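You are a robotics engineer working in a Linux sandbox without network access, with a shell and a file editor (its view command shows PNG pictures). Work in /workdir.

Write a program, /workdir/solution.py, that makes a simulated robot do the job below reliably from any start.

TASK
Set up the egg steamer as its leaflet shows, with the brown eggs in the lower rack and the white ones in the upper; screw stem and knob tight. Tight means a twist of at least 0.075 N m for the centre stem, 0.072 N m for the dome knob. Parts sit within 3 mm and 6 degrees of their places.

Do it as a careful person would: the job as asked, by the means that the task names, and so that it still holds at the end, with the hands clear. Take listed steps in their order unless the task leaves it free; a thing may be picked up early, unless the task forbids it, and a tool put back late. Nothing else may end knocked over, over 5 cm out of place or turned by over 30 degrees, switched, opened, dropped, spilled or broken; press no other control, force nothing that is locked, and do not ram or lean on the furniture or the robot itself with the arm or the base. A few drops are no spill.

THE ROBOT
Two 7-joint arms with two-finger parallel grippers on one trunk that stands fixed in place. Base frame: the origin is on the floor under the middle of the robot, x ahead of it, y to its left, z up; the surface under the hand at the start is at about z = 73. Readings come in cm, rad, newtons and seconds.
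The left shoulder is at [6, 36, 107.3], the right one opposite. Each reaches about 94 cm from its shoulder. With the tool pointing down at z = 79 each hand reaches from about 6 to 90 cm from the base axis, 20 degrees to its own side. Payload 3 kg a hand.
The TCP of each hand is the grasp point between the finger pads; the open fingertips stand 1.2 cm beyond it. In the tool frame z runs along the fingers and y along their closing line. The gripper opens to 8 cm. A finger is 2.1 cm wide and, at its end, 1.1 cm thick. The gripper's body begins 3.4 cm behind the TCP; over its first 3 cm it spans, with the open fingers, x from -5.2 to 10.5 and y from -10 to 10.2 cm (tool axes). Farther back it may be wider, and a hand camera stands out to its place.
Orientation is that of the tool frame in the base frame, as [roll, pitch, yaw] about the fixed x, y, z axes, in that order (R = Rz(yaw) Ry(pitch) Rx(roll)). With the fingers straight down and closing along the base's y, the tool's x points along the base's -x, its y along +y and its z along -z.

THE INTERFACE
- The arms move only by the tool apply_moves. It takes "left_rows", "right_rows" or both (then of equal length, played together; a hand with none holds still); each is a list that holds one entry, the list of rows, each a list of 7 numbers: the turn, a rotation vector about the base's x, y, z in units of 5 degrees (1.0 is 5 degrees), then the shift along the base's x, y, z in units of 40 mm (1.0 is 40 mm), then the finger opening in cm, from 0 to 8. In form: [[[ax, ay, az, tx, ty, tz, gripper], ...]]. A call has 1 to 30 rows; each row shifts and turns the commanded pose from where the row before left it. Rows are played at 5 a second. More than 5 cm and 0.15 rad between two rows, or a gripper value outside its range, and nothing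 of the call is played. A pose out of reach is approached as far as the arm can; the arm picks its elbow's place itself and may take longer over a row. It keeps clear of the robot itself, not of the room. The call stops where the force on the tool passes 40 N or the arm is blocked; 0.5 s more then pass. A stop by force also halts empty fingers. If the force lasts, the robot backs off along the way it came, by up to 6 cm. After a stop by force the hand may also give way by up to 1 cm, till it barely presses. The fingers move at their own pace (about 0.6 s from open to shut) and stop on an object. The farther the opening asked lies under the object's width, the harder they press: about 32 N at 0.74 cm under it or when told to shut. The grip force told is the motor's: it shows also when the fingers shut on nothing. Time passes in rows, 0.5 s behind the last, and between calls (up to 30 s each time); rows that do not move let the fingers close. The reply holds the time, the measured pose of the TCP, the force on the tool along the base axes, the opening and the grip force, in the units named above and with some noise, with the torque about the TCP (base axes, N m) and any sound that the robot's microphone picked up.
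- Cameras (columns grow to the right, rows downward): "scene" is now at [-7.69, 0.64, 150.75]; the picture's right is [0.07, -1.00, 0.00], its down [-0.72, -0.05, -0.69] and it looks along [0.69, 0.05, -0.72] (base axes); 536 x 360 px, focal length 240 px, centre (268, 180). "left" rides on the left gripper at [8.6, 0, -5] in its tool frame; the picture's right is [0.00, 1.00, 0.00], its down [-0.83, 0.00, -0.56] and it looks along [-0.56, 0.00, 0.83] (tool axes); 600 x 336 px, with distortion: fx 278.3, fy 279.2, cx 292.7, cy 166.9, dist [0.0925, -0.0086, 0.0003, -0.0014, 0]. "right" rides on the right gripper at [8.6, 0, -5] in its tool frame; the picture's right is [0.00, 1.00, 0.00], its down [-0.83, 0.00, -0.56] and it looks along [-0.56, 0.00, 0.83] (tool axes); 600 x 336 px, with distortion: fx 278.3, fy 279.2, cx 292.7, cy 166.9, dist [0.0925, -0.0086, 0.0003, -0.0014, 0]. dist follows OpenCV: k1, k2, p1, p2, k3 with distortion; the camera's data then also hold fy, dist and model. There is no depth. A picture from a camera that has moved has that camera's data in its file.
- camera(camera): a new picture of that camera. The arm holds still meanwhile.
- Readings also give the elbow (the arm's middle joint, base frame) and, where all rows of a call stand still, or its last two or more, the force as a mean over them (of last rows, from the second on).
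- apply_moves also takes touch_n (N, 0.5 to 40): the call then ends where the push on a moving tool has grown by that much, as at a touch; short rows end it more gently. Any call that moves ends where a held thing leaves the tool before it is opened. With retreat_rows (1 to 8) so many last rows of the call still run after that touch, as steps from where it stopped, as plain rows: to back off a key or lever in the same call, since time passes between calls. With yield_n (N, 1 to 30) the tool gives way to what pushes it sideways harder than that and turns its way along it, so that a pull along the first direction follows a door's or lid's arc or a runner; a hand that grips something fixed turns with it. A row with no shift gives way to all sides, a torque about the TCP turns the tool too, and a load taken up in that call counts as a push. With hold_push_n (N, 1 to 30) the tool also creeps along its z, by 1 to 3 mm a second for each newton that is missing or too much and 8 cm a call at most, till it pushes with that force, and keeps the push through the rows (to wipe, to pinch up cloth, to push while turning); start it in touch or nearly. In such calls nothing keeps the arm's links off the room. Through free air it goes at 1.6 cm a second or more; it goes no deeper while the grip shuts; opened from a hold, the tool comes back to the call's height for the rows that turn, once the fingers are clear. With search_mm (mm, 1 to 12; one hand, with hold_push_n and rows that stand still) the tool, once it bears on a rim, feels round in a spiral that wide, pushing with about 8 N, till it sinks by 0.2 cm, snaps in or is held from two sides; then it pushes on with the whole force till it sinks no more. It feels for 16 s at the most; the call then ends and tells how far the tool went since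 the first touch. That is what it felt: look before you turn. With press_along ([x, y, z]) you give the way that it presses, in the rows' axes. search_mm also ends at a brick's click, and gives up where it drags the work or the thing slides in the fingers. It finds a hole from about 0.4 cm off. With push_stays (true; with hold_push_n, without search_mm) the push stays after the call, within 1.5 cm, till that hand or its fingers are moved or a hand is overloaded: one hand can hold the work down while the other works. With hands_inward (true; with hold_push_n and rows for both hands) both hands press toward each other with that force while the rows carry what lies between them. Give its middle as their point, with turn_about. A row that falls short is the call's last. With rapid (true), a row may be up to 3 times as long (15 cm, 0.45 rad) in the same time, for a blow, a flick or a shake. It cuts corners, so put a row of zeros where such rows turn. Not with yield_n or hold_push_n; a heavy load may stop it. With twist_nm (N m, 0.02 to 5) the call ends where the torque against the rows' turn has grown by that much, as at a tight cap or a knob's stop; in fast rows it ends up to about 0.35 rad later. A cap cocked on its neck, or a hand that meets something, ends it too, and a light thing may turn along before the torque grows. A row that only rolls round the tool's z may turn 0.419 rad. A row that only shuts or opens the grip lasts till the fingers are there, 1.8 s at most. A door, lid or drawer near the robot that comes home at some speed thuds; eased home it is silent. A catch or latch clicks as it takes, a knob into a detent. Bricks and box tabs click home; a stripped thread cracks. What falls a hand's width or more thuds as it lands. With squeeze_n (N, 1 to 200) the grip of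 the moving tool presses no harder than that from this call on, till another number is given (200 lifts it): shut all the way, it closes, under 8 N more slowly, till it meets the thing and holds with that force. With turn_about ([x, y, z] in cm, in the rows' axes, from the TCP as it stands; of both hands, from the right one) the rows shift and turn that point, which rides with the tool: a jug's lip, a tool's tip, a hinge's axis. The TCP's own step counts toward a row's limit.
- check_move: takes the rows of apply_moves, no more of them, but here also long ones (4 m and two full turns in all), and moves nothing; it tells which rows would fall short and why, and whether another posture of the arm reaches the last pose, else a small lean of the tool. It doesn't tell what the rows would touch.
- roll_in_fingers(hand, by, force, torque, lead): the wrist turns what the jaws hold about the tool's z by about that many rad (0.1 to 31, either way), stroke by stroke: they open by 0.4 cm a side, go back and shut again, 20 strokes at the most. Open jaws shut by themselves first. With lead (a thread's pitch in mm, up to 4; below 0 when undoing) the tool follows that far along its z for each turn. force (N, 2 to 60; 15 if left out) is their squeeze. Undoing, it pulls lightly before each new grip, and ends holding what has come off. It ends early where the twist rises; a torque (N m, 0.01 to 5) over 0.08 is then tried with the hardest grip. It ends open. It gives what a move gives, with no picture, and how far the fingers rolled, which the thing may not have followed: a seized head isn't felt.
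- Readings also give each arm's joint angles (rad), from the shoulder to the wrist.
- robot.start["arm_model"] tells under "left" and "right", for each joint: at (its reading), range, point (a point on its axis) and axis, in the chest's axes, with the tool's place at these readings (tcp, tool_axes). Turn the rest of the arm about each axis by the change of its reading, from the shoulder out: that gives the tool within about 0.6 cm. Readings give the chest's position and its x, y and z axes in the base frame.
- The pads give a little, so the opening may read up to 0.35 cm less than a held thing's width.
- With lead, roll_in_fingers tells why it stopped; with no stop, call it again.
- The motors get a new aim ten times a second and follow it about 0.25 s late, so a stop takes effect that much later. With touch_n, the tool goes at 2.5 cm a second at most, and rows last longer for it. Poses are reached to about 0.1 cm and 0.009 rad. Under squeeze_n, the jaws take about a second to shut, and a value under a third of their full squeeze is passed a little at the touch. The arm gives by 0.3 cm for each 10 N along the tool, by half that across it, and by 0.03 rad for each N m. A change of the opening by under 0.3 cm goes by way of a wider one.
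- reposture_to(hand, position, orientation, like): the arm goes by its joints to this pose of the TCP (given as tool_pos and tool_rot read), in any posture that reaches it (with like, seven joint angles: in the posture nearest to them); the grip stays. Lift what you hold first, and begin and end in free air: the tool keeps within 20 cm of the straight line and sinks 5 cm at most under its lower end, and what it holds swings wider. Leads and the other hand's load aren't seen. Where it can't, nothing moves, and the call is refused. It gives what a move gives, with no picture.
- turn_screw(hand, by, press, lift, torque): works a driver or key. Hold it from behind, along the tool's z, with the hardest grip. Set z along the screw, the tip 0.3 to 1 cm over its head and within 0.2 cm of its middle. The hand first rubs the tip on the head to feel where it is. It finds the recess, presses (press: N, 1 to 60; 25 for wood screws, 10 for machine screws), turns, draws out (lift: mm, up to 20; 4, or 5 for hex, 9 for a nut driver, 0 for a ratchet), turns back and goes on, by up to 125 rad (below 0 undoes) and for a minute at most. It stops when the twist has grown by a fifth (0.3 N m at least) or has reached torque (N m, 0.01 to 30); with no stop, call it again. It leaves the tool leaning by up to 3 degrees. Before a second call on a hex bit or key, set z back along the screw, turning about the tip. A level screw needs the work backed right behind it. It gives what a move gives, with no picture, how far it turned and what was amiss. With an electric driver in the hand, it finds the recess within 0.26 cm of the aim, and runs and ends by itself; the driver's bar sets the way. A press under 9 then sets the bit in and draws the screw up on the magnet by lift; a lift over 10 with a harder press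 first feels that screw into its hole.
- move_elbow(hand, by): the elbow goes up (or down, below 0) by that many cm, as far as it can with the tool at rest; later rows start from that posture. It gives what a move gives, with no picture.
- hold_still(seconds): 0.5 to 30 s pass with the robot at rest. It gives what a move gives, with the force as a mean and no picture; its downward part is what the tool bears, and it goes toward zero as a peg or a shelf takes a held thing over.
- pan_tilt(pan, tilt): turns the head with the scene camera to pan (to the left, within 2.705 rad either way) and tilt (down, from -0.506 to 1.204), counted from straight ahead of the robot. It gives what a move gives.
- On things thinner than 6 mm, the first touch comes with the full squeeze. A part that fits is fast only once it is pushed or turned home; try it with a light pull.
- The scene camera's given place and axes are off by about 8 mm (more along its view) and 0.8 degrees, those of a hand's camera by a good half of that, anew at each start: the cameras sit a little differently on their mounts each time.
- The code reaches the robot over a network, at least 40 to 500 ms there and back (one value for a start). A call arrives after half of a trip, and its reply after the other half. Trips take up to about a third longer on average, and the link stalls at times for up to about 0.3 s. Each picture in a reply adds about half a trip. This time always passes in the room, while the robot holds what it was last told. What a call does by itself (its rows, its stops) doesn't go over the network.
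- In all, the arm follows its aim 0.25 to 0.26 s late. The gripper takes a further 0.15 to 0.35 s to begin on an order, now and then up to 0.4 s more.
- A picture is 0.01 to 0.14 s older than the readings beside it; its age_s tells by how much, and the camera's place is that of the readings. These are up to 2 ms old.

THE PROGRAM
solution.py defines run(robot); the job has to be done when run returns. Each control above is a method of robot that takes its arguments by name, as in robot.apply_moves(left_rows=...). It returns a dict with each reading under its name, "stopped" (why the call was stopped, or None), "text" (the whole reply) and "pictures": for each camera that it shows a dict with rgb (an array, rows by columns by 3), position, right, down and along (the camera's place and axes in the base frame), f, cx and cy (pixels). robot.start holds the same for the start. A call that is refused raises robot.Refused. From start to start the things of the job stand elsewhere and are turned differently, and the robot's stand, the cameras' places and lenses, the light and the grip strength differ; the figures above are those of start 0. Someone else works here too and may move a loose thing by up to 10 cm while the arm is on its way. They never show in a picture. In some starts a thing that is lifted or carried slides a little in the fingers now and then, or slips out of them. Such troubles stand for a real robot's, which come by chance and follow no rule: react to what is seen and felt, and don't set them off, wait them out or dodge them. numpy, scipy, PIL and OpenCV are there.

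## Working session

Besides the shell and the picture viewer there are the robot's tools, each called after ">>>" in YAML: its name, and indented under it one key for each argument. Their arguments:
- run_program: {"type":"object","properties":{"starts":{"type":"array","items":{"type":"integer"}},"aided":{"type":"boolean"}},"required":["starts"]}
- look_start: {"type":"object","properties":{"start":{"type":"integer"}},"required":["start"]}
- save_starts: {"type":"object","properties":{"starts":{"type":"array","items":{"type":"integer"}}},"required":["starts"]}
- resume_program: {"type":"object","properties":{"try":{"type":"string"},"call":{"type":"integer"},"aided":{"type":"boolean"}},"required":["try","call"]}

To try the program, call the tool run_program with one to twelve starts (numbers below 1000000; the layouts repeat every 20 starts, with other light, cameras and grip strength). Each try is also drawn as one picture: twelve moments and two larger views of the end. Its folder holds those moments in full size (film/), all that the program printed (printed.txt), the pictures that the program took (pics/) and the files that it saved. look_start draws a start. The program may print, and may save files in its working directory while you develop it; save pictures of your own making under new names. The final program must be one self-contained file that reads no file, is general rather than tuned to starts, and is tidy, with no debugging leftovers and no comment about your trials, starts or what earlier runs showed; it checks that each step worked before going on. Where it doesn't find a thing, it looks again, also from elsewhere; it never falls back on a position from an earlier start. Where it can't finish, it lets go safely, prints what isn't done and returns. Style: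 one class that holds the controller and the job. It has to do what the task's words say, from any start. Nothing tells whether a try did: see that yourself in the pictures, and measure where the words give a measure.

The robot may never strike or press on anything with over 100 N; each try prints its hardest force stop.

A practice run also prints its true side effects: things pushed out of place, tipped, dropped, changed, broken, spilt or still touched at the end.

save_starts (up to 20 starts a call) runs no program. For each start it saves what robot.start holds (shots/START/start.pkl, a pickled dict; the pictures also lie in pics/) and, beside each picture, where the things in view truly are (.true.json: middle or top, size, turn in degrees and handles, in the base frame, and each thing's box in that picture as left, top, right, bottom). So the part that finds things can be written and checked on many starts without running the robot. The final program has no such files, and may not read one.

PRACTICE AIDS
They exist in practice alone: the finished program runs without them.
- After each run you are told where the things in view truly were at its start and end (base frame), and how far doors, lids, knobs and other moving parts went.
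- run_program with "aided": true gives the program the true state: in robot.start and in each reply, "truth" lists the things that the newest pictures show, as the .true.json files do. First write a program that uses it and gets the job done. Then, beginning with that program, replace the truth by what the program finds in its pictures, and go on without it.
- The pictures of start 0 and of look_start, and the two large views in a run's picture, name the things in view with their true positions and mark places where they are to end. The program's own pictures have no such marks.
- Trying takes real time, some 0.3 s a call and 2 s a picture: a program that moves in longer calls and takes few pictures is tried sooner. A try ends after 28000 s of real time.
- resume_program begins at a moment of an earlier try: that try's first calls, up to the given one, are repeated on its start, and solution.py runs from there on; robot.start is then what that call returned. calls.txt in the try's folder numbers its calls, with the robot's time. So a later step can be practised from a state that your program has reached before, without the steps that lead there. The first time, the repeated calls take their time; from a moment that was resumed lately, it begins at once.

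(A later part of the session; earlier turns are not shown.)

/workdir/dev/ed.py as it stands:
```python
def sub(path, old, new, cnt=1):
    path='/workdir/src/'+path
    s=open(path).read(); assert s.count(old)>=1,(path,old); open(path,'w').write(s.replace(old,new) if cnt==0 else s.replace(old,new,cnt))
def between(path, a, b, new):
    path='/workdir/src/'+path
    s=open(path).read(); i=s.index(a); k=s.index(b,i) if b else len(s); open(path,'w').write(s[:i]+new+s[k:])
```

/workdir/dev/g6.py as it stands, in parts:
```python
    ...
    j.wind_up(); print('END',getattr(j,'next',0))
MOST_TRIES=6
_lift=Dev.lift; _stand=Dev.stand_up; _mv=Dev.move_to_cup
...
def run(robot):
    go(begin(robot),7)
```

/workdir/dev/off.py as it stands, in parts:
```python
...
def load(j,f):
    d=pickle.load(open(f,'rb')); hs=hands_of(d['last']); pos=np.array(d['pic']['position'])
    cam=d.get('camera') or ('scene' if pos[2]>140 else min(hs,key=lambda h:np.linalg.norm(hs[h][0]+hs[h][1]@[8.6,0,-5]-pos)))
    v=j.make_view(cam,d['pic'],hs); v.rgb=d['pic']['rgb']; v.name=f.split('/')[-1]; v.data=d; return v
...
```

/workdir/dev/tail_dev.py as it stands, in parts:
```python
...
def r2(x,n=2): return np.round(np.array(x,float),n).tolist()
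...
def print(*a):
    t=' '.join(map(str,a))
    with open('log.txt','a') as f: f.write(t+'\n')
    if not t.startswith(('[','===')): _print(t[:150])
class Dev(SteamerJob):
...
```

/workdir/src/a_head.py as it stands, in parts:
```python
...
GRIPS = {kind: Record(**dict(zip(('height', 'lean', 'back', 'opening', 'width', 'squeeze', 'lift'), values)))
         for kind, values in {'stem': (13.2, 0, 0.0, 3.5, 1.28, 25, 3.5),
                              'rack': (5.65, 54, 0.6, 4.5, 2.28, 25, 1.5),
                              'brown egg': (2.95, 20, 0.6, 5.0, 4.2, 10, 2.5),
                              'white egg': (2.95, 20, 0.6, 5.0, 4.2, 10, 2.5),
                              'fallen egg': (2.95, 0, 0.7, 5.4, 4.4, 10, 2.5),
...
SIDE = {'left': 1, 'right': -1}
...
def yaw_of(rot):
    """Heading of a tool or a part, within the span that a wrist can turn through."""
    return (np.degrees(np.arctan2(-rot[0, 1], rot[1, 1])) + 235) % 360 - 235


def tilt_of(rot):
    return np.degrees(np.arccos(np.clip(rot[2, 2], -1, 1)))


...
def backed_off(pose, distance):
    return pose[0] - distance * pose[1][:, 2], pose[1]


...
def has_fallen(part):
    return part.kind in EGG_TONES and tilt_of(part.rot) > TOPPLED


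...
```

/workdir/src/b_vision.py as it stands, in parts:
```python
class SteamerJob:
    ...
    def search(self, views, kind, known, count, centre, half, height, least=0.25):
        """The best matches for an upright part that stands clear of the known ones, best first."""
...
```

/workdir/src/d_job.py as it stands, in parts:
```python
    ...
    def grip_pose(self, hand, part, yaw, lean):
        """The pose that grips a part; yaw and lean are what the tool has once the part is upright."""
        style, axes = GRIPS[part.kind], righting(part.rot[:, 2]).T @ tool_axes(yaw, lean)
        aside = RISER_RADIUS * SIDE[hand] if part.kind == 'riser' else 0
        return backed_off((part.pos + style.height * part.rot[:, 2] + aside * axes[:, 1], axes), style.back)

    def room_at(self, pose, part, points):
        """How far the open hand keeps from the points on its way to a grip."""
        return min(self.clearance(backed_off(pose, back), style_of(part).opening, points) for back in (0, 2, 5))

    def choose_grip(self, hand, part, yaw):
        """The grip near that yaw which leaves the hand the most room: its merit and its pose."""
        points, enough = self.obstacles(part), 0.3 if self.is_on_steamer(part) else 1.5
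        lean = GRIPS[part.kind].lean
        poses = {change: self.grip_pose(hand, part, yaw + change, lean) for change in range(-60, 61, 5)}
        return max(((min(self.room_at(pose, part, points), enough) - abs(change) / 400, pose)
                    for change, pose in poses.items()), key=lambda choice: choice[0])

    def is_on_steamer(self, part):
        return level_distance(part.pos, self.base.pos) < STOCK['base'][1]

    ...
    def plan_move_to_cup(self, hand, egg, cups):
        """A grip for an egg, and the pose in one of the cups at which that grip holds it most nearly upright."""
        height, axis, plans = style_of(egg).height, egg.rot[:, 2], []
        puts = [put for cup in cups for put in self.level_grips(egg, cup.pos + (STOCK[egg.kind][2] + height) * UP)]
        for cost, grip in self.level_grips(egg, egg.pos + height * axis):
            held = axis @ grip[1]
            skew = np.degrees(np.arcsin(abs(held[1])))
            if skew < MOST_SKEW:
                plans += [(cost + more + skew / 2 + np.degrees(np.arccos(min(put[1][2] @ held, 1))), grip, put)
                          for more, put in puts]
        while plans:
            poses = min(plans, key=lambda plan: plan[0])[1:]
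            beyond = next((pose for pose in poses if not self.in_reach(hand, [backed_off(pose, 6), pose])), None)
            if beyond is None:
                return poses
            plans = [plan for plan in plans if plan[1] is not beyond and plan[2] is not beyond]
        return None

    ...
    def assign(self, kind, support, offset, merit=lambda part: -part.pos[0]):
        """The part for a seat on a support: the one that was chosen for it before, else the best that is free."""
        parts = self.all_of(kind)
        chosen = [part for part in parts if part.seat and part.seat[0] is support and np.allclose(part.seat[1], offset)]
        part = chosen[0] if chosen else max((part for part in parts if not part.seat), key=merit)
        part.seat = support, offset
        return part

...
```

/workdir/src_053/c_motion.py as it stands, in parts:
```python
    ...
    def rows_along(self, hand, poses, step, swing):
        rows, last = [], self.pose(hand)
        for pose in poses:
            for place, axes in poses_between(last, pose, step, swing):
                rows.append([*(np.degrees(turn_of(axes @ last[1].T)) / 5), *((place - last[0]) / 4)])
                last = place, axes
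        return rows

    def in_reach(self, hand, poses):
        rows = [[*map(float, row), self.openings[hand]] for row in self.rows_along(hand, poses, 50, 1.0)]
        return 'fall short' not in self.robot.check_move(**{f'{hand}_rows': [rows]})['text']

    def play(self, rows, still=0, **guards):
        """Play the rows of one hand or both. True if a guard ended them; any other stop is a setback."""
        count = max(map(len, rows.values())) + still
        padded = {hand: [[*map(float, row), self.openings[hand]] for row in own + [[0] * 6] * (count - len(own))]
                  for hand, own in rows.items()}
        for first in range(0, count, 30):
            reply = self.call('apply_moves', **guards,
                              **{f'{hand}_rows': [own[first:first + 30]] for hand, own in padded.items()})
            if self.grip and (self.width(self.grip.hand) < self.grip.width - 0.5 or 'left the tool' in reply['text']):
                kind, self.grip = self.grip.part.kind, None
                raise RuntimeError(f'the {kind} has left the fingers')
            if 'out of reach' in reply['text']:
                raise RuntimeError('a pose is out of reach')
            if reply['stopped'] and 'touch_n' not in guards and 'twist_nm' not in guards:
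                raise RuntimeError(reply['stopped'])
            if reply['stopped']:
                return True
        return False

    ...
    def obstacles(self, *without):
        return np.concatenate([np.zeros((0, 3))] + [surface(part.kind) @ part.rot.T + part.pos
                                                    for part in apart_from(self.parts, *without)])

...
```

>>> run_program:
  starts: [2,13,16,7]
  aided: true

```text
start 2: the program ran to its end; ended at 1246 s after 677 calls; force stops 0; side effects: none; picture: runs/055_start2/film.png
truly, at the start (base frame, cm): steamer base middle [69.0, 4.5, 77.0], turned -90.0 degrees; egg rack middle [72.4, -28.3, 77.4], turned -90.0 degrees; brown egg middle [53.5, -8.9, 77.4], turned -90.0 degrees; brown egg middle [60.5, -8.9, 77.4], turned -90.0 degrees; brown egg middle [67.5, -8.9, 77.4], turned -90.0 degrees; brown egg middle [74.5, -8.9, 77.4], turned -90.0 degrees; egg rack middle [55.6, -28.3, 77.4], turned -90.0 degrees; white egg middle [53.5, -15.7, 77.4], turned -90.0 degrees; white egg middle [60.5, -15.7, 77.4], turned -90.0 degrees; white egg middle [67.5, -15.7, 77.4], turned -90.0 degrees; white egg middle [74.5, -15.7, 77.4], turned -90.0 degrees; riser ring middle [72.6, 36.0, 77.7], turned -90.0 degrees; steamer dome middle [55.4, 36.0, 78.3], turned -90.0 degrees; centre stem middle [70.0, 19.5, 82.5], turned -90.0 degrees; dome knob middle [59.0, 19.5, 75.2], turned -90.0 degrees; pulp egg holder middle [64.0, -12.3, 75.1], turned -90.0 degrees
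truly, at the end (base frame, cm): steamer base middle [69.0, 4.5, 77.0], turned -90.0 degrees; egg rack middle [69.0, 4.6, 88.8], turned -91.0 degrees; brown egg middle [71.9, 1.5, 80.9], turned 32.0 degrees; brown egg middle [65.9, 1.5, 80.9], turned -66.0 degrees; brown egg middle [66.0, 7.6, 80.9], turned -56.0 degrees; brown egg middle [72.0, 7.5, 80.9], turned 180.0 degrees; egg rack middle [69.0, 4.5, 82.4], turned -91.0 degrees; white egg middle [71.9, 1.5, 87.3], turned 35.0 degrees; white egg middle [66.1, 7.7, 87.3], turned -172.0 degrees; white egg middle [66.0, 1.7, 87.3], turned -102.0 degrees; white egg middle [72.1, 7.5, 87.3], turned -162.0 degrees; riser ring middle [69.0, 4.4, 82.7], turned -61.0 degrees; steamer dome middle [55.4, 36.0, 78.3], turned -90.0 degrees; dome knob middle [59.0, 19.5, 75.2], turned -90.0 degrees; mill top nut middle [75.0, -51.3, 73.8], turned -90.0 degrees; pepper mill head middle [79.5, -45.2, 74.7], turned -90.0 degrees
INJECT brown egg h6 off[1.3, -1.3]
Setback at "put the brown eggs in": injected
INJECT brown egg h7 off[2.6, -2.0]
Setback at "put the brown eggs in": injected
STAND UP brown egg [53.0, -8.6, 77.4] tilt 58 err[-0.1, 0.1, 0.0] T(tilt 58 yaw -9 foot 73.4) v 39
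 MOVE brown egg [53.0, -9.0, 77.0] 58 True [53.0, -9.0, 77.0] 12
 MOVE brown egg [53.0, -9.0, 77.0] 12 True [61.0, -9.0, 77.0] 0
STOOD tilt 0 err[-0.0, 0.1, 0.0] T(tilt 0 yaw 102 foot 74.6) v 47
STAND UP brown egg [65.2, -12.4, 77.3] tilt 14 err[1.1, 1.3, 0.2] T(tilt 39 yaw 15 foot 73.2) v 49
Setback at "put the brown eggs in": the brown egg is not where it was
STAND UP brown egg [64.0, -13.7, 77.1] tilt 36 err[-0.1, 0.0, -0.0] T(tilt 39 yaw 15 foot 73.2) v 56
 MOVE brown egg [64.0, -14.0, 77.0] 36 True [61.0, -9.0, 77.0] 31
 MOVE brown egg [61.0, -9.0, 77.0] 31 True [60.0, -9.0, 77.0] 2
STOOD tilt 2 err[-0.1, 0.0, 0.0] T(tilt 0 yaw 65 foot 74.6) v 64
INJECT white egg h5 off[1.4, 1.4]
Setback at "put the white eggs in": injected
INJECT white egg h6 off[-1.9, 1.9]
Setback at "put the white eggs in": injected
STAND UP white egg [60.3, -16.0, 77.4] tilt 7 err[0.1, -0.2, 0.0] T(tilt 9 yaw -1 foot 74.2) v 95
 MOVE white egg [60.0, -16.0, 77.0] 7 True [61.0, -16.0, 77.0] 2
STOOD tilt 2 err[-0.0, -0.0, 0.0] T(tilt 2 yaw -77 foot 74.5) v 99
STAND UP white egg [53.0, -15.9, 77.5] tilt 59 err[-0.1, 0.0, 0.1] T(tilt 58 yaw 9 foot 73.4) v 101
 MOVE white egg [53.0, -16.0, 77.0] 59 True [54.0, -16.0, 77.0] 12
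 MOVE white egg [54.0, -16.0, 77.0] 12 True [60.0, -16.0, 77.0] 1
STOOD tilt 1 err[0.0, 0.0, 0.0] T(tilt 0 yaw 47 foot 74.6) v 109
STAND UP white egg [60.6, -23.9, 76.3] tilt 84 err[-0.0, 0.0, -0.0] T(tilt 86 yaw 17 foot 73.1) v 111
 MOVE white egg [61.0, -24.0, 76.0] 84 True [61.0, -16.0, 77.0] 24
 MOVE white egg [61.0, -16.0, 77.0] 24 True [60.0, -16.0, 77.0] 1
STOOD tilt 1 err[-0.0, 0.0, 0.0] T(tilt 0 yaw -7 foot 74.6) v 119
END 8

start 13: the program ran to its end; ended at 1355 s after 680 calls; force stops 0; side effects: none; picture: runs/055_start13/film.png
truly, at the start (base frame, cm): steamer base middle [69.0, 4.5, 77.0], turned -90.0 degrees; egg rack middle [72.4, -28.3, 77.4], turned -90.0 degrees; brown egg middle [53.5, -8.9, 77.4], turned -90.0 degrees; brown egg middle [60.5, -8.9, 77.4], turned -90.0 degrees; brown egg middle [67.5, -8.9, 77.4], turned -90.0 degrees; brown egg middle [74.5, -8.9, 77.4], turned -90.0 degrees; egg rack middle [55.6, -28.3, 77.4], turned -90.0 degrees; white egg middle [53.5, -15.7, 77.4], turned -90.0 degrees; white egg middle [60.5, -15.7, 77.4], turned -90.0 degrees; white egg middle [67.5, -15.7, 77.4], turned -90.0 degrees; white egg middle [74.5, -15.7, 77.4], turned -90.0 degrees; riser ring middle [72.6, 36.0, 77.7], turned -90.0 degrees; steamer dome middle [55.4, 36.0, 78.3], turned -90.0 degrees; centre stem middle [70.0, 19.5, 82.5], turned -90.0 degrees; dome knob middle [59.0, 19.5, 75.2], turned -90.0 degrees; stem holder middle [70.0, 19.5, 75.6], turned -90.0 degrees
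truly, at the end (base frame, cm): steamer base middle [69.0, 4.5, 77.0], turned -90.0 degrees; egg rack middle [69.0, 4.6, 88.8], turned -90.0 degrees; brown egg middle [71.9, 1.5, 80.9], turned 31.0 degrees; brown egg middle [65.9, 1.6, 80.9], turned 116.0 degrees; brown egg middle [66.0, 7.6, 80.9], turned -141.0 degrees; brown egg middle [72.0, 7.5, 80.9], turned -180.0 degrees; egg rack middle [69.0, 4.5, 82.4], turned -91.0 degrees; white egg middle [72.0, 1.6, 87.3], turned -111.0 degrees; white egg middle [72.0, 7.5, 87.3], turned -63.0 degrees; white egg middle [66.0, 7.5, 87.3], turned 136.0 degrees; white egg middle [66.0, 1.5, 87.3], turned -136.0 degrees; riser ring middle [68.9, 4.5, 82.7], turned -61.0 degrees; steamer dome middle [55.4, 36.0, 78.3], turned -90.0 degrees; dome knob middle [59.0, 19.5, 75.2], turned -90.0 degrees; mill top nut middle [75.0, -51.3, 73.8], turned -90.0 degrees; pepper mill head middle [79.5, -45.2, 74.7], turned -90.0 degrees
INJECT brown egg h5 off[1.3, -1.3]
Setback at "put the brown eggs in": injected
INJECT brown egg h6 off[1.8, -2.2]
Setback at "put the brown eggs in": injected
STAND UP brown egg [53.2, -9.0, 77.3] tilt 30 err[-0.0, -0.1, 0.2] T(tilt 32 yaw 14 foot 73.5) v 40
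 MOVE brown egg [53.0, -9.0, 77.0] 30 True [54.0, -9.0, 77.0] 2
STOOD tilt 2 err[-0.1, -0.0, 0.1] T(tilt 0 yaw 60 foot 74.6) v 44
STAND UP brown egg [63.9, -13.8, 77.2] tilt 33 err[0.0, -0.1, 0.1] T(tilt 36 yaw 5 foot 73.3) v 46
 MOVE brown egg [64.0, -14.0, 77.0] 33 True [68.0, -9.0, 77.0] 27
 MOVE brown egg [68.0, -9.0, 77.0] 27 True [67.0, -9.0, 78.0] 15
 MOVE brown egg [67.0, -9.0, 78.0] 15 True [67.0, -9.0, 77.0] 2
STOOD tilt 2 err[-0.0, -0.0, 0.1] T(tilt 0 yaw 251 foot 74.6) v 58
Setback at "put the riser ring on": the riser is not where it was
Setback at "put the white eggs in": the white egg is not where it was
INJECT white egg h6 off[1.3, 1.3]
Setback at "put the white eggs in": injected
INJECT white egg h6 off[-1.8, 2.5]
Setback at "put the white eggs in": injected
STAND UP white egg [60.4, -16.2, 77.5] tilt 7 err[-0.0, -0.1, 0.1] T(tilt 10 yaw 2 foot 74.3) v 99
 MOVE white egg [60.0, -16.0, 77.0] 7 True [60.0, -16.0, 77.0] 1
STOOD tilt 1 err[-0.0, -0.0, 0.1] T(tilt 0 yaw 106 foot 74.6) v 103
STAND UP white egg [67.8, -15.7, 77.2] tilt 29 err[0.1, -0.1, 0.1] T(tilt 32 yaw -12 foot 73.4) v 105
 MOVE white egg [68.0, -16.0, 77.0] 29 True [68.0, -16.0, 77.0] 11
 MOVE white egg [68.0, -16.0, 77.0] 11 True [75.0, -16.0, 77.0] 2
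STOOD tilt 2 err[0.0, -0.1, 0.1] T(tilt 2 yaw 226 foot 74.5) v 113
STAND UP white egg [53.1, -16.1, 77.5] tilt 58 err[-0.0, -0.1, 0.1] T(tilt 57 yaw 9 foot 73.4) v 115
 MOVE white egg [53.0, -16.0, 78.0] 58 True [53.0, -16.0, 78.0] 3
STOOD tilt 3 err[-0.0, -0.1, 0.1] T(tilt 3 yaw -51 foot 74.5) v 119
STAND UP white egg [71.0, -11.0, 77.0] tilt 48 err[0.0, -0.0, 0.1] T(tilt 48 yaw -6 foot 73.1) v 121
 MOVE white egg [71.0, -11.0, 77.0] 48 True [67.0, -9.0, 77.0] 2
STOOD tilt 2 err[0.0, -0.0, 0.1] T(tilt 0 yaw -30 foot 74.6) v 125
END 8

start 16: the program ran to its end; ended at 1051 s after 497 calls; force stops 0; side effects: none; picture: runs/055_start16/film.png
truly, at the start (base frame, cm): steamer base middle [69.0, 4.5, 77.0], turned -90.0 degrees; egg rack middle [72.4, -28.3, 77.4], turned -90.0 degrees; brown egg middle [53.5, -8.9, 77.4], turned -90.0 degrees; brown egg middle [60.5, -8.9, 77.4], turned -90.0 degrees; brown egg middle [67.5, -8.9, 77.4], turned -90.0 degrees; brown egg middle [74.5, -8.9, 77.4], turned -90.0 degrees; egg rack middle [55.6, -28.3, 77.4], turned -90.0 degrees; white egg middle [53.5, -15.7, 77.4], turned -90.0 degrees; white egg middle [60.5, -15.7, 77.4], turned -90.0 degrees; white egg middle [67.5, -15.7, 77.4], turned -90.0 degrees; white egg middle [74.5, -15.7, 77.4], turned -90.0 degrees; riser ring middle [72.6, 36.0, 77.7], turned -90.0 degrees; steamer dome middle [55.4, 36.0, 78.3], turned -90.0 degrees; centre stem middle [70.0, 19.5, 82.5], turned -90.0 degrees; dome knob middle [59.0, 19.5, 75.2], turned -90.0 degrees; stem holder middle [70.0, 19.5, 75.6], turned -90.0 degrees
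truly, at the end (base frame, cm): steamer base middle [69.0, 4.5, 77.0], turned -90.0 degrees; egg rack middle [69.0, 4.6, 88.8], turned -92.0 degrees; brown egg middle [71.9, 1.5, 80.9], turned 60.0 degrees; brown egg middle [65.9, 1.6, 80.9], turned -58.0 degrees; brown egg middle [66.0, 7.6, 80.9], turned -142.0 degrees; egg rack middle [69.0, 4.6, 82.4], turned -91.0 degrees; white egg middle [53.2, -15.8, 77.2], turned -97.0 degrees; white egg middle [65.0, -12.3, 76.9], turned -86.0 degrees; white egg middle [67.7, -16.0, 77.4], turned -85.0 degrees; white egg middle [74.5, -15.6, 77.4], turned -90.0 degrees; riser ring middle [69.1, 4.5, 82.7], turned -61.0 degrees; steamer dome middle [55.4, 36.0, 78.3], turned -90.0 degrees; dome knob middle [59.0, 19.5, 75.2], turned -90.0 degrees; mill top nut middle [75.0, -51.3, 73.8], turned -90.0 degrees; pepper mill head middle [79.5, -45.2, 74.7], turned -90.0 degrees; foot ring middle [75.7, -58.0, 73.8], turned -90.0 degrees
INJECT brown egg h6 off[1.3, -1.3]
Setback at "put the brown eggs in": injected
INJECT brown egg h6 off[2.0, -2.3]
Setback at "put the brown eggs in": injected
STAND UP brown egg [53.1, -8.6, 77.5] tilt 55 err[0.0, 0.1, 0.1] T(tilt 56 yaw -9 foot 73.4) v 40
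 MOVE brown egg [53.0, -9.0, 78.0] 55 True [53.0, -9.0, 78.0] 2
STOOD tilt 2 err[-0.0, -0.0, 0.1] T(tilt 0 yaw 95 foot 74.6) v 44
STAND UP brown egg [64.0, -13.7, 77.2] tilt 32 err[-0.0, 0.0, 0.1] T(tilt 36 yaw 5 foot 73.3) v 46
 MOVE brown egg [64.0, -14.0, 77.0] 32 True [68.0, -9.0, 77.0] 31
 MOVE brown egg [68.0, -9.0, 77.0] 31 True [74.0, -9.0, 78.0] 2
STOOD tilt 2 err[0.0, 0.0, 0.1] T(tilt 0 yaw 58 foot 74.6) v 54
INJECT white egg h5 off[1.1, 1.1]
Setback at "put the white eggs in": injected
INJECT white egg h6 off[2.2, 1.8]
Setback at "put the white eggs in": injected
   ! 440 apply_moves ['left hand out of reach, approached as far as the arm can: row 8 (row 8: the arm is stretched; short by 0.5 cm and 0.0 rad)']
Setback at "put the white eggs in": a pose is out of reach
   ! 456 apply_moves ['left hand out of reach, approached as far as the arm can: row 1 (row 1: the arm is stretched; short by 0.7 cm and 0.0 rad)']
Setback at "put the white eggs in": a pose is out of reach
   ! 471 apply_moves ['left hand out of reach, approached as far as the arm can: row 2 (row 2: the arm is stretched; short by 0.5 cm and 0.0 rad)']
Setback at "put the white eggs in": a pose is out of reach
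   ! 486 apply_moves ['left hand out of reach, approached as far as the arm can: row 1 (row 1: the arm is stretched; short by 0.7 cm and 0.0 rad)']
Setback at "put the white eggs in": a pose is out of reach
GAVE UP put the white eggs in
END 7

start 7: the program ran to its end; ended at 1277 s after 647 calls; force stops 0; side effects: none; picture: runs/055_start7/film.png
truly, at the start (base frame, cm): steamer base middle [69.0, 4.5, 77.0], turned -90.0 degrees; egg rack middle [72.4, -28.3, 77.4], turned -90.0 degrees; brown egg middle [53.5, -8.9, 77.4], turned -90.0 degrees; brown egg middle [60.5, -8.9, 77.4], turned -90.0 degrees; brown egg middle [67.5, -8.9, 77.4], turned -90.0 degrees; brown egg middle [74.5, -8.9, 77.4], turned -90.0 degrees; egg rack middle [55.6, -28.3, 77.4], turned -90.0 degrees; white egg middle [53.5, -15.7, 77.4], turned -90.0 degrees; white egg middle [60.5, -15.7, 77.4], turned -90.0 degrees; white egg middle [67.5, -15.7, 77.4], turned -90.0 degrees; white egg middle [74.5, -15.7, 77.4], turned -90.0 degrees; riser ring middle [72.6, 36.0, 77.7], turned -90.0 degrees; steamer dome middle [55.4, 36.0, 78.3], turned -90.0 degrees; centre stem middle [70.0, 19.5, 82.5], turned -90.0 degrees; dome knob middle [59.0, 19.5, 75.2], turned -90.0 degrees; stem holder middle [70.0, 19.5, 75.6], turned -90.0 degrees
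truly, at the end (base frame, cm): steamer base middle [69.0, 4.5, 77.0], turned -90.0 degrees; egg rack middle [69.1, 4.6, 88.8], turned -90.0 degrees; brown egg middle [72.0, 1.5, 80.9], turned -79.0 degrees; brown egg middle [66.0, 1.6, 80.9], turned -112.0 degrees; brown egg middle [72.1, 7.5, 80.9], turned -170.0 degrees; brown egg middle [66.1, 7.6, 80.9], turned -111.0 degrees; egg rack middle [69.0, 4.5, 82.4], turned -91.0 degrees; white egg middle [72.0, 1.5, 87.3], turned -51.0 degrees; white egg middle [66.1, 1.6, 87.3], turned -27.0 degrees; white egg middle [72.1, 7.5, 87.3], turned -143.0 degrees; white egg middle [66.1, 7.6, 87.3], turned -92.0 degrees; riser ring middle [69.1, 4.4, 82.7], turned -63.0 degrees; steamer dome middle [55.4, 36.0, 78.3], turned -90.0 degrees; dome knob middle [59.0, 19.5, 75.2], turned -90.0 degrees; mill top nut middle [75.0, -51.3, 73.8], turned -90.0 degrees; pepper mill head middle [79.5, -45.2, 74.7], turned -90.0 degrees
INJECT brown egg h6 off[1.2, -1.2]
Setback at "put the brown eggs in": injected
   ! 170 apply_moves ['stopped in row 1 (left hand): the held thing left the tool; the commanded pose is now the measured one']
Setback at "put the brown eggs in": the brown egg has left the fingers
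STAND UP brown egg [60.7, -8.8, 77.2] tilt 28 err[0.0, 0.0, 0.0] T(tilt 29 yaw -2 foot 73.7) v 39
 MOVE brown egg [61.0, -9.0, 77.0] 28 True [61.0, -9.0, 77.0] 2
STOOD tilt 2 err[-0.1, 0.1, 0.1] T(tilt 0 yaw -33 foot 74.6) v 43
   ! 249 apply_moves ['stopped in row 7 (right hand): the held thing left the tool; the commanded pose is now the measured one']
Setback at "put the brown eggs in": the brown egg has left the fingers
STAND UP brown egg [53.1, -8.5, 77.5] tilt 54 err[0.0, 0.2, 0.1] T(tilt 55 yaw -8 foot 73.4) v 47
 MOVE brown egg [53.0, -9.0, 78.0] 54 True [68.0, -9.0, 77.0] 2
STOOD tilt 2 err[-0.0, 0.0, 0.1] T(tilt 0 yaw -10 foot 74.6) v 51
STAND UP brown egg [60.1, -8.8, 77.4] tilt 41 err[-0.1, 0.1, 0.1] T(tilt 43 yaw -29 foot 73.3) v 53
 MOVE brown egg [60.0, -9.0, 77.0] 41 True [53.0, -9.0, 77.0] 1
STOOD tilt 1 err[-0.0, 0.1, 0.1] T(tilt 0 yaw 20 foot 74.6) v 57
Setback at "put the riser ring on": the riser is not where it was
INJECT white egg h5 off[1.4, 1.4]
Setback at "put the white eggs in": injected
INJECT white egg h7 off[1.9, 2.3]
Setback at "put the white eggs in": injected
STAND UP white egg [53.1, -16.0, 77.5] tilt 50 err[-0.1, 0.0, 0.1] T(tilt 49 yaw 5 foot 73.3) v 99
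 MOVE white egg [53.0, -16.0, 77.0] 50 True [53.0, -16.0, 77.0] 1
STOOD tilt 1 err[-0.0, -0.0, 0.1] T(tilt 0 yaw -36 foot 74.6) v 103
STAND UP white egg [65.2, -12.3, 77.0] tilt 42 err[-0.0, 0.0, -0.0] T(tilt 45 yaw 13 foot 73.1) v 105
 MOVE white egg [65.0, -12.0, 77.0] 42 True [68.0, -15.0, 77.0] 20
 MOVE white egg [68.0, -15.0, 77.0] 20 True [67.0, -16.0, 77.0] 2
STOOD tilt 2 err[-0.0, 0.0, 0.1] T(tilt 0 yaw 59 foot 74.6) v 113
Setback at "put the white eggs in": the white egg does not sit well
END 8
```

```bash
cd /workdir && grep -n "out of reach" -B3 -A3 runs/055_start16/log.txt | cut -c1-220 | head -40; python - <<'EOF'
import pickle,glob,numpy as np
for f in sorted(glob.glob('/workdir/runs/055_start16/state_setback4*')):
    d=pickle.load(open(f,'rb')); r=d['readings']
    print(f[-14:],r['left_tool_pos'],r['left_tool_rot'],r['left_joint angles'],d['grip'] is not None, d['doubted'] and np.round(d['doubted'].pos,1))
EOF
grep -n "does not sit well" -B8 -A8 runs/055_start7/log.txt | cut -c1-200
```

```text
65-Setback at "put the white eggs in": injected
66-=== setback426 done at call 426 t 893.5 cpu 87 q [0.9, 0.8, -0.2, 1.6, 0.2, 0.4, -0.0] [0.4, -0.1, -0.6, 2.3, -0.0, 0.9, -0.2]
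67-[436 v81 t912] found white egg False [63.03, -12.75, 75.04] tilt 46.9 yaw 7 sh 0.88/201 err[0.0, 0.0, 0.1] T(tilt 50 yaw 4 foot 73.2) | base [68.93, 4.52, 74.29] err[-0.1, 0.0, 0.1] T(tilt 0 yaw 0 foot 74.2)
68:   ! 440 apply_moves ['left hand out of reach, approached as far as the arm can: row 8 (row 8: the arm is stretched; short by 0.5 cm and 0.0 rad)']
69:Setback at "put the white eggs in": a pose is out of reach
70-=== setback440 done at call 440 t 928.1 cpu 91 q [0.8, 1.5, -0.3, 0.4, 0.1, 1.0, 0.8] [0.6, -0.1, -0.8, 2.3, -0.1, 0.9, -0.2]
71-[450 v85 t947] found white egg False [74.49, -15.69, 74.71] tilt 1.0 yaw -0 sh 0.96/181 err[-0.0, -0.1, 0.1] T(tilt 0 yaw 0 foot 74.6) | base [68.93, 4.52, 74.29] err[-0.1, 0.0, 0.1] T(tilt 0 yaw 0 foot 74.2)
72:   ! 456 apply_moves ['left hand out of reach, approached as far as the arm can: row 1 (row 1: the arm is stretched; short by 0.7 cm and 0.0 rad)']
73:Setback at "put the white eggs in": a pose is out of reach
74-=== setback456 done at call 456 t 966.5 cpu 95 q [0.7, 1.5, -0.2, 0.4, -0.0, 0.9, 0.8] [0.2, -0.0, -0.4, 2.3, -0.0, 0.9, -0.2]
75-[466 v89 t986] found white egg False [74.53, -15.67, 74.71] tilt 1.4 yaw -0 sh 0.97/181 err[-0.0, -0.1, 0.1] T(tilt 0 yaw 0 foot 74.6) | base [68.93, 4.52, 74.29] err[-0.1, 0.0, 0.1] T(tilt 0 yaw 0 foot 74.2)
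76:   ! 471 apply_moves ['left hand out of reach, approached as far as the arm can: row 2 (row 2: the arm is stretched; short by 0.5 cm and 0.0 rad)']
77:Setback at "put the white eggs in": a pose is out of reach
78-=== setback471 done at call 471 t 1002.9 cpu 98 q [0.7, 1.5, -0.2, 0.4, -0.0, 0.9, 0.8] [0.5, -0.1, -0.7, 2.3, -0.0, 0.9, -0.2]
79-[481 v93 t1023] found white egg False [74.52, -15.69, 74.7] tilt 1.1 yaw -0 sh 0.96/181 err[-0.0, -0.1, 0.1] T(tilt 0 yaw 0 foot 74.6) | base [68.93, 4.52, 74.29] err[-0.1, 0.0, 0.1] T(tilt 0 yaw 0 foot 74.2)
80:   ! 486 apply_moves ['left hand out of reach, approached as far as the arm can: row 1 (row 1: the arm is stretched; short by 0.7 cm and 0.0 rad)']
81:Setback at "put the white eggs in": a pose is out of reach
82-GAVE UP put the white eggs in
83-END 7
setback404.pkl [54.41, -14.37, 83.77] [-3.141, 0.353, 2.351] [0.962, 0.67, -0.145, 1.873, 0.255, 0.26, -0.164] False [ 54.5 -14.5  80.2]
setback426.pkl [62.46, -13.88, 84.35] [-3.135, 0.353, 2.527] [0.915, 0.801, -0.208, 1.62, 0.244, 0.391, -0.03] False [ 62.7 -14.   80.9]
setback440.pkl [73.49, -15.64, 80.61] [-3.142, 0.351, -3.056] [0.789, 1.47, -0.349, 0.45, 0.096, 0.998, 0.836] False [ 74.5 -15.7  74.7]
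setback456.pkl [73.86, -15.71, 78.47] [-3.129, 0.368, -3.14] [0.749, 1.511, -0.234, 0.424, -0.012, 0.93, 0.771] False [ 74.5 -15.7  74.7]
setback471.pkl [74.04, -15.53, 78.46] [-3.129, 0.37, -3.14] [0.745, 1.517, -0.241, 0.415, -0.003, 0.93, 0.768] False [ 74.5 -15.7  74.7]
92- MOVE white egg [65.0, -12.0, 77.0] 42 True [68.0, -15.0, 77.0] 20
93-[563 v110 t1128] took 0.0 white egg  p [67.7, -15.28, 78.16] yaw 45 F [0.1, 0.0, 0.2] Mz 0.01 w 4.12 8.8
94- MOVE white egg [68.0, -15.0, 77.0] 20 True [67.0, -16.0, 77.0] 2
95-STOOD tilt 2 err[-0.0, 0.0, 0.1] T(tilt 0 yaw 59 foot 74.6) v 113
96-[581 v114 t1162] took 0.0 white egg  p [67.26, -15.7, 78.2] yaw 40 F [0.2, 0.2, 0.3] Mz 0.01 w 4.07 10.6
97-[585 v115 t1169] load white egg d [-0.09, 0.0, -0.05] tilt 0.7 yaw 68 sh 0.82/85 err[-0.0, -0.0, 0.0] T(tilt 2 yaw 63 foot 85.9) | base [69.05, 4.52, 74.23] 0.72
98-[600 v118 t1193] inspect white egg True [0.11, -0.07, 0.11] tilt 1.5 yaw -1 sh 0.84/197 err[-0.0, 0.0, 0.2] T(tilt 1 yaw -3 foot 84.5) | base [69.06, 4.54, 74.24] err[0.1, 0.0, 0.1] T(tilt 0 yaw 0 
99-[600 v118 t1193] inspect white egg False [0.02, 0.08, -0.0] tilt 4.8 yaw -65 sh 0.89/123 err[-0.1, 0.0, 0.1] T(tilt 8 yaw -67 foot 84.2) | base [69.06, 4.54, 74.25] err[0.1, 0.0, 0.1] T(tilt 0 yaw 
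100:Setback at "put the white eggs in": the white egg does not sit well
101-=== setback600 done at call 600 t 1192.6 cpu 133 q [0.5, -0.0, -0.7, 2.3, -0.0, 0.9, -0.2] [0.3, 0.8, 0.6, 1.1, -0.5, 1.4, 1.8]
102-[607 v121 t1210] inspect white egg False [0.18, -0.04, 0.07] tilt 5.4 yaw -65 sh 0.85/165 err[0.0, -0.0, 0.2] T(tilt 8 yaw -67 foot 84.2) | base [69.13, 4.52, 74.29] err[0.1, 0.0, 0.1] T(tilt 0 ya
103-[614 v122 t1230] took 0.0 white egg  p [72.22, 7.5, 88.26] yaw -130 F [0.0, -0.2, 1.2] Mz 0.05 w 4.15 11.6
104-[618 v123 t1236] load white egg d [-0.03, -0.21, -0.26] tilt 0.6 yaw -50 sh 0.87/79 err[-0.0, -0.2, -0.2] T(tilt 5 yaw -53 foot 86.1) | base [69.18, 4.38, 74.28] 0.64
105-[634 v126 t1264] inspect white egg True [0.1, -0.2, 0.07] tilt 2.5 yaw -1 sh 0.86/195 err[-0.0, -0.0, 0.1] T(tilt 1 yaw -2 foot 84.5) | base [69.08, 4.53, 74.27] err[0.1, 0.0, 0.1] T(tilt 0 yaw 0 
106-[634 v126 t1264] inspect white egg True [-0.13, 0.08, -0.01] tilt 3.6 yaw -50 sh 0.90/124 err[0.0, 0.0, 0.1] T(tilt 5 yaw -53 foot 84.4) | base [69.08, 4.53, 74.27] err[0.1, 0.0, 0.1] T(tilt 0 yaw
107-[634 v126 t1264] inspect white egg True [0.01, -0.04, 0.09] tilt 2.0 yaw 18 sh 0.89/150 err[-0.0, 0.1, 0.1] T(tilt 2 yaw 39 foot 84.5) | base [69.08, 4.53, 74.27] err[0.1, 0.0, 0.1] T(tilt 0 yaw 0
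108-[634 v126 t1264] inspect white egg True [0.02, -0.14, 0.12] tilt 3.0 yaw 67 sh 0.90/208 err[-0.1, 0.0, 0.1] T(tilt 2 yaw 63 foot 84.5) | base [69.08, 4.52, 74.27] err[0.1, 0.0, 0.1] T(tilt 0 yaw 0
```

```bash
cd /workdir && grep -n "white egg" runs/055_start7/log.txt | grep "load\|found\|INJ" | cut -c1-150; echo; grep -h "inspect .* egg" runs/05[35]*/log.txt | python -c "
import sys,re,numpy as np
A=np.array([[float(m.group(1)),float(m.group(2))] for l in sys.stdin for m in [re.search(r'tilt ([\d.]+) yaw.*T\(tilt (\d+)',l)] if m])
for t in sorted(set(A[:,1])): print(t,(A[:,1]==t).sum(),np.round(A[A[:,1]==t,0].mean(),1),A[A[:,1]==t,0].max())"
```

```text
69:INJECT white egg h5 off[1.4, 1.4]
72:[438 v89 t862] found white egg False [54.75, -14.58, 75.66] tilt 50.1 yaw -18 sh 0.95/222 err[-0.1, 0.0, 0.1] T(tilt 49 yaw 4 foot 73.3) | base [69
74:INJECT white egg h7 off[1.9, 2.3]
77:[460 v93 t906] found white egg False [63.51, -13.15, 74.9] tilt 42.2 yaw 20 sh 0.84/195 err[-0.0, 0.0, -0.0] T(tilt 45 yaw 13 foot 73.1) | base [69
79:[472 v95 t938] load white egg d [-0.1, -0.49, -0.11] tilt 0.1 yaw -65 sh 0.78/74 err[0.0, -0.2, -0.1] T(tilt 7 yaw -66 foot 85.8) | base [69.16, 4.
80:[474 v96 t940] load white egg d [-0.2, -0.56, -0.43] tilt 0.1 yaw -65 sh 0.86/79 err[-0.2, -0.7, -0.4] T(tilt 7 yaw -66 foot 85.3) | base [69.21, 4
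81:[478 v97 t944] load white egg d [-0.07, -0.03, 0.04] tilt 0.3 yaw -65 sh 0.80/82 err[-0.3, -0.8, -0.4] T(tilt 7 yaw -66 foot 85.8) | base [69.17, 4
83:[496 v99 t981] load white egg d [0.06, 0.09, -0.02] tilt 0.0 yaw -1 sh 0.93/71 err[0.1, 0.1, 0.1] T(tilt 1 yaw -1 foot 86.1) | base [69.18, 4.49, 7
89:[531 v105 t1055] load white egg d [-0.09, 0.03, -0.31] tilt 0.5 yaw 19 sh 0.89/92 err[-0.1, 0.0, -0.0] T(tilt 1 yaw 40 foot 85.9) | base [69.02, 4.
97:[585 v115 t1169] load white egg d [-0.09, 0.0, -0.05] tilt 0.7 yaw 68 sh 0.82/85 err[-0.0, -0.0, 0.0] T(tilt 2 yaw 63 foot 85.9) | base [69.05, 4.5
104:[618 v123 t1236] load white egg d [-0.03, -0.21, -0.26] tilt 0.6 yaw -50 sh 0.87/79 err[-0.0, -0.2, -0.2] T(tilt 5 yaw -53 foot 86.1) | base [69.1

0.0 55 2.1 5.4
```

```bash
cd /workdir && grep -h "inspect \(white\|brown\)" runs/0[45]*/log.txt | python -c "
import sys,re,numpy as np
A=np.array([[float(m.group(1)),float(m.group(2))] for l in sys.stdin for m in [re.search(r'tilt ([\d.]+) yaw[^|]*T\(tilt (\d+)',l)] if m])
for t in sorted(set(A[:,1])): print(t,(A[:,1]==t).sum(),np.round(A[A[:,1]==t,0].mean(),1),A[A[:,1]==t,0].max())"
python - <<'EOF'
exec(open('dev/ed.py').read())
between('d_job.py',"    def choose_grip(","    def is_on_steamer(",'''    def choose_grip(self, hand, part, yaw):
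        """The grip near that yaw which is in reach and leaves the hand the most room: its merit and its pose."""
        points, enough = self.obstacles(part), 0.3 if self.is_on_steamer(part) else 1.5
        lean = GRIPS[part.kind].lean
        poses = {change: self.grip_pose(hand, part, yaw + change, lean) for change in range(-60, 61, 5)}
        ranked = sorted(((min(self.room_at(pose, part, points), enough) - abs(change) / 400, pose)
                         for change, pose in poses.items()), key=lambda choice: -choice[0])
        return next((choice for choice in ranked if self.in_reach(hand, choice[1])), (-np.inf, ranked[0][1]))

''')
between('c_motion.py',"    def in_reach(","    def play(",'''    def in_reach(self, hand, grip):
        """Whether the arm can go to a grip, by way of a pose a little back from it."""
        rows = self.rows_along(hand, [backed_off(grip, 6), grip], 50, 1.0)
        rows = [[*map(float, row), self.openings[hand]] for row in rows]
        return 'fall short' not in self.robot.check_move(**{f'{hand}_rows': [rows]})['text']

''')
sub('d_job.py',"self.in_reach(hand, [backed_off(pose, 6), pose])","self.in_reach(hand, pose)")
EOF
grep -h "^CM" runs/052*/log.txt | head -8 | cut -c1-420
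```

```text
0.0 46 1.3 3.9
1.0 82 1.7 3.9
2.0 64 2.4 5.7
3.0 2 2.0 2.4
5.0 2 3.3 3.6
8.0 2 5.1 5.4
CM every row is in reach
CM left hand would fall short: row 2 (row 2: the arm is stretched; short by 32.2 cm and 0.0 rad; no clear posture reaches the last pose from here)
CM left hand would fall short: row 1 (row 1: joint 2, 7 at its end (1 is at the shoulder); short by 0.1 cm and 0.995 rad; another posture of the arm reaches the last pose)
CM {'stopped': None, 'left hand would fall short': 'row 1 (row 1: the arm is stretched; short by 28.2 cm and 0.0 rad; no clear posture reaches the last pose from here)', 'truth': [{'name': 'steamer base', 'centre': [69.0, 4.5, 77.0], 'size': [15.2, 15.2, 5.7], 'yaw': -90.0, 'tilt': 0, 'foot_top_z': [74.2, 79.9]}, {'name': 'egg rack', 'centre': [72.4, -28.3, 77.4], 'size': [13.2, 13.2, 6.4], 'yaw': -90.0, 'tilt': 0, '
CM every row is in reach
CM left hand would fall short: row 2 (row 2: the arm is stretched; short by 32.0 cm and 0.0 rad; no clear posture reaches the last pose from here)
CM left hand would fall short: row 1 (row 1: joint 2, 7 at its end (1 is at the shoulder); short by 0.1 cm and 0.995 rad; another posture of the arm reaches the last pose)
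CM {'stopped': None, 'left hand would fall short': 'row 1 (row 1: the arm is stretched; short by 28.1 cm and 0.0 rad; no clear posture reaches the last pose from here)', 'truth': [{'name': 'steamer base', 'centre': [69.0, 4.5, 77.0], 'size': [15.2, 15.2, 5.7], 'yaw': -90.0, 'tilt': 0, 'foot_top_z': [74.2, 79.9]}, {'name': 'egg rack', 'centre': [72.4, -28.3, 77.4], 'size': [13.2, 13.2, 6.4], 'yaw': -90.0, 'tilt': 0, '
```

```bash
cd /workdir && python - <<'EOF'
exec(open('dev/ed.py').read())
between('d_job.py',"        for hand, pair in (('left', nests[2:])","                out = rack.rot @ nest",'''
        def merit(egg):
            return -10 if has_fallen(egg) else self.choose_grip(hand, egg, -45 * SIDE[hand])[0]

        for hand, pair in (('left', nests[2:]), ('right', nests[:2])):
            for nest in sorted(pair, key=lambda nest: -(rack.rot @ nest)[0]):
                egg = self.assign(kind, rack, nest, merit)
''')
EOF
sed -n '/def fill_rack/,/def fit_riser/p' src/d_job.py
sed -e 's/go(begin(robot),7)/go(begin(robot))/' -e 's/MOST_TRIES=6/MOST_TRIES=9/' dev/g6.py > dev/g7.py; cat >> dev/g7.py <<'EOF'
_cm=Dev.in_reach
def in_reach(self,hand,grip):
    r=_cm(self,hand,grip)
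    if not r: print('[reach no]',hand,r2(grip[0],0),'yaw %.0f'%yaw_of(grip[1]),'slant %.0f'%tilt_of(-grip[1]))
    return r
Dev.in_reach=in_reach
EOF
dev/mk.sh dev/g7.py
```

```text
    def fill_rack(self, kind):
        rack = max((part for part in self.all_of('rack') if part.placed), key=lambda part: part.pos[2])
        nests = sorted((np.append(nest, -EGG_SINK) for nest in NESTS), key=lambda nest: (rack.rot @ nest)[1])

        def merit(egg):
            return -10 if has_fallen(egg) else self.choose_grip(hand, egg, -45 * SIDE[hand])[0]

        for hand, pair in (('left', nests[2:]), ('right', nests[:2])):
            for nest in sorted(pair, key=lambda nest: -(rack.rot @ nest)[0]):
                egg = self.assign(kind, rack, nest, merit)
                out = rack.rot @ nest
                if not egg.placed:
                    self.fit_egg(egg, hand, SIDE[hand] * max(np.degrees(np.arctan2(abs(out[1]), out[0])) - 180, -115))
        views = self.look_round('right', rack.pos)
        for egg in self.all_of(kind):
            self.check(views, egg)

    def fit_riser(self):
1627 solution.py
```

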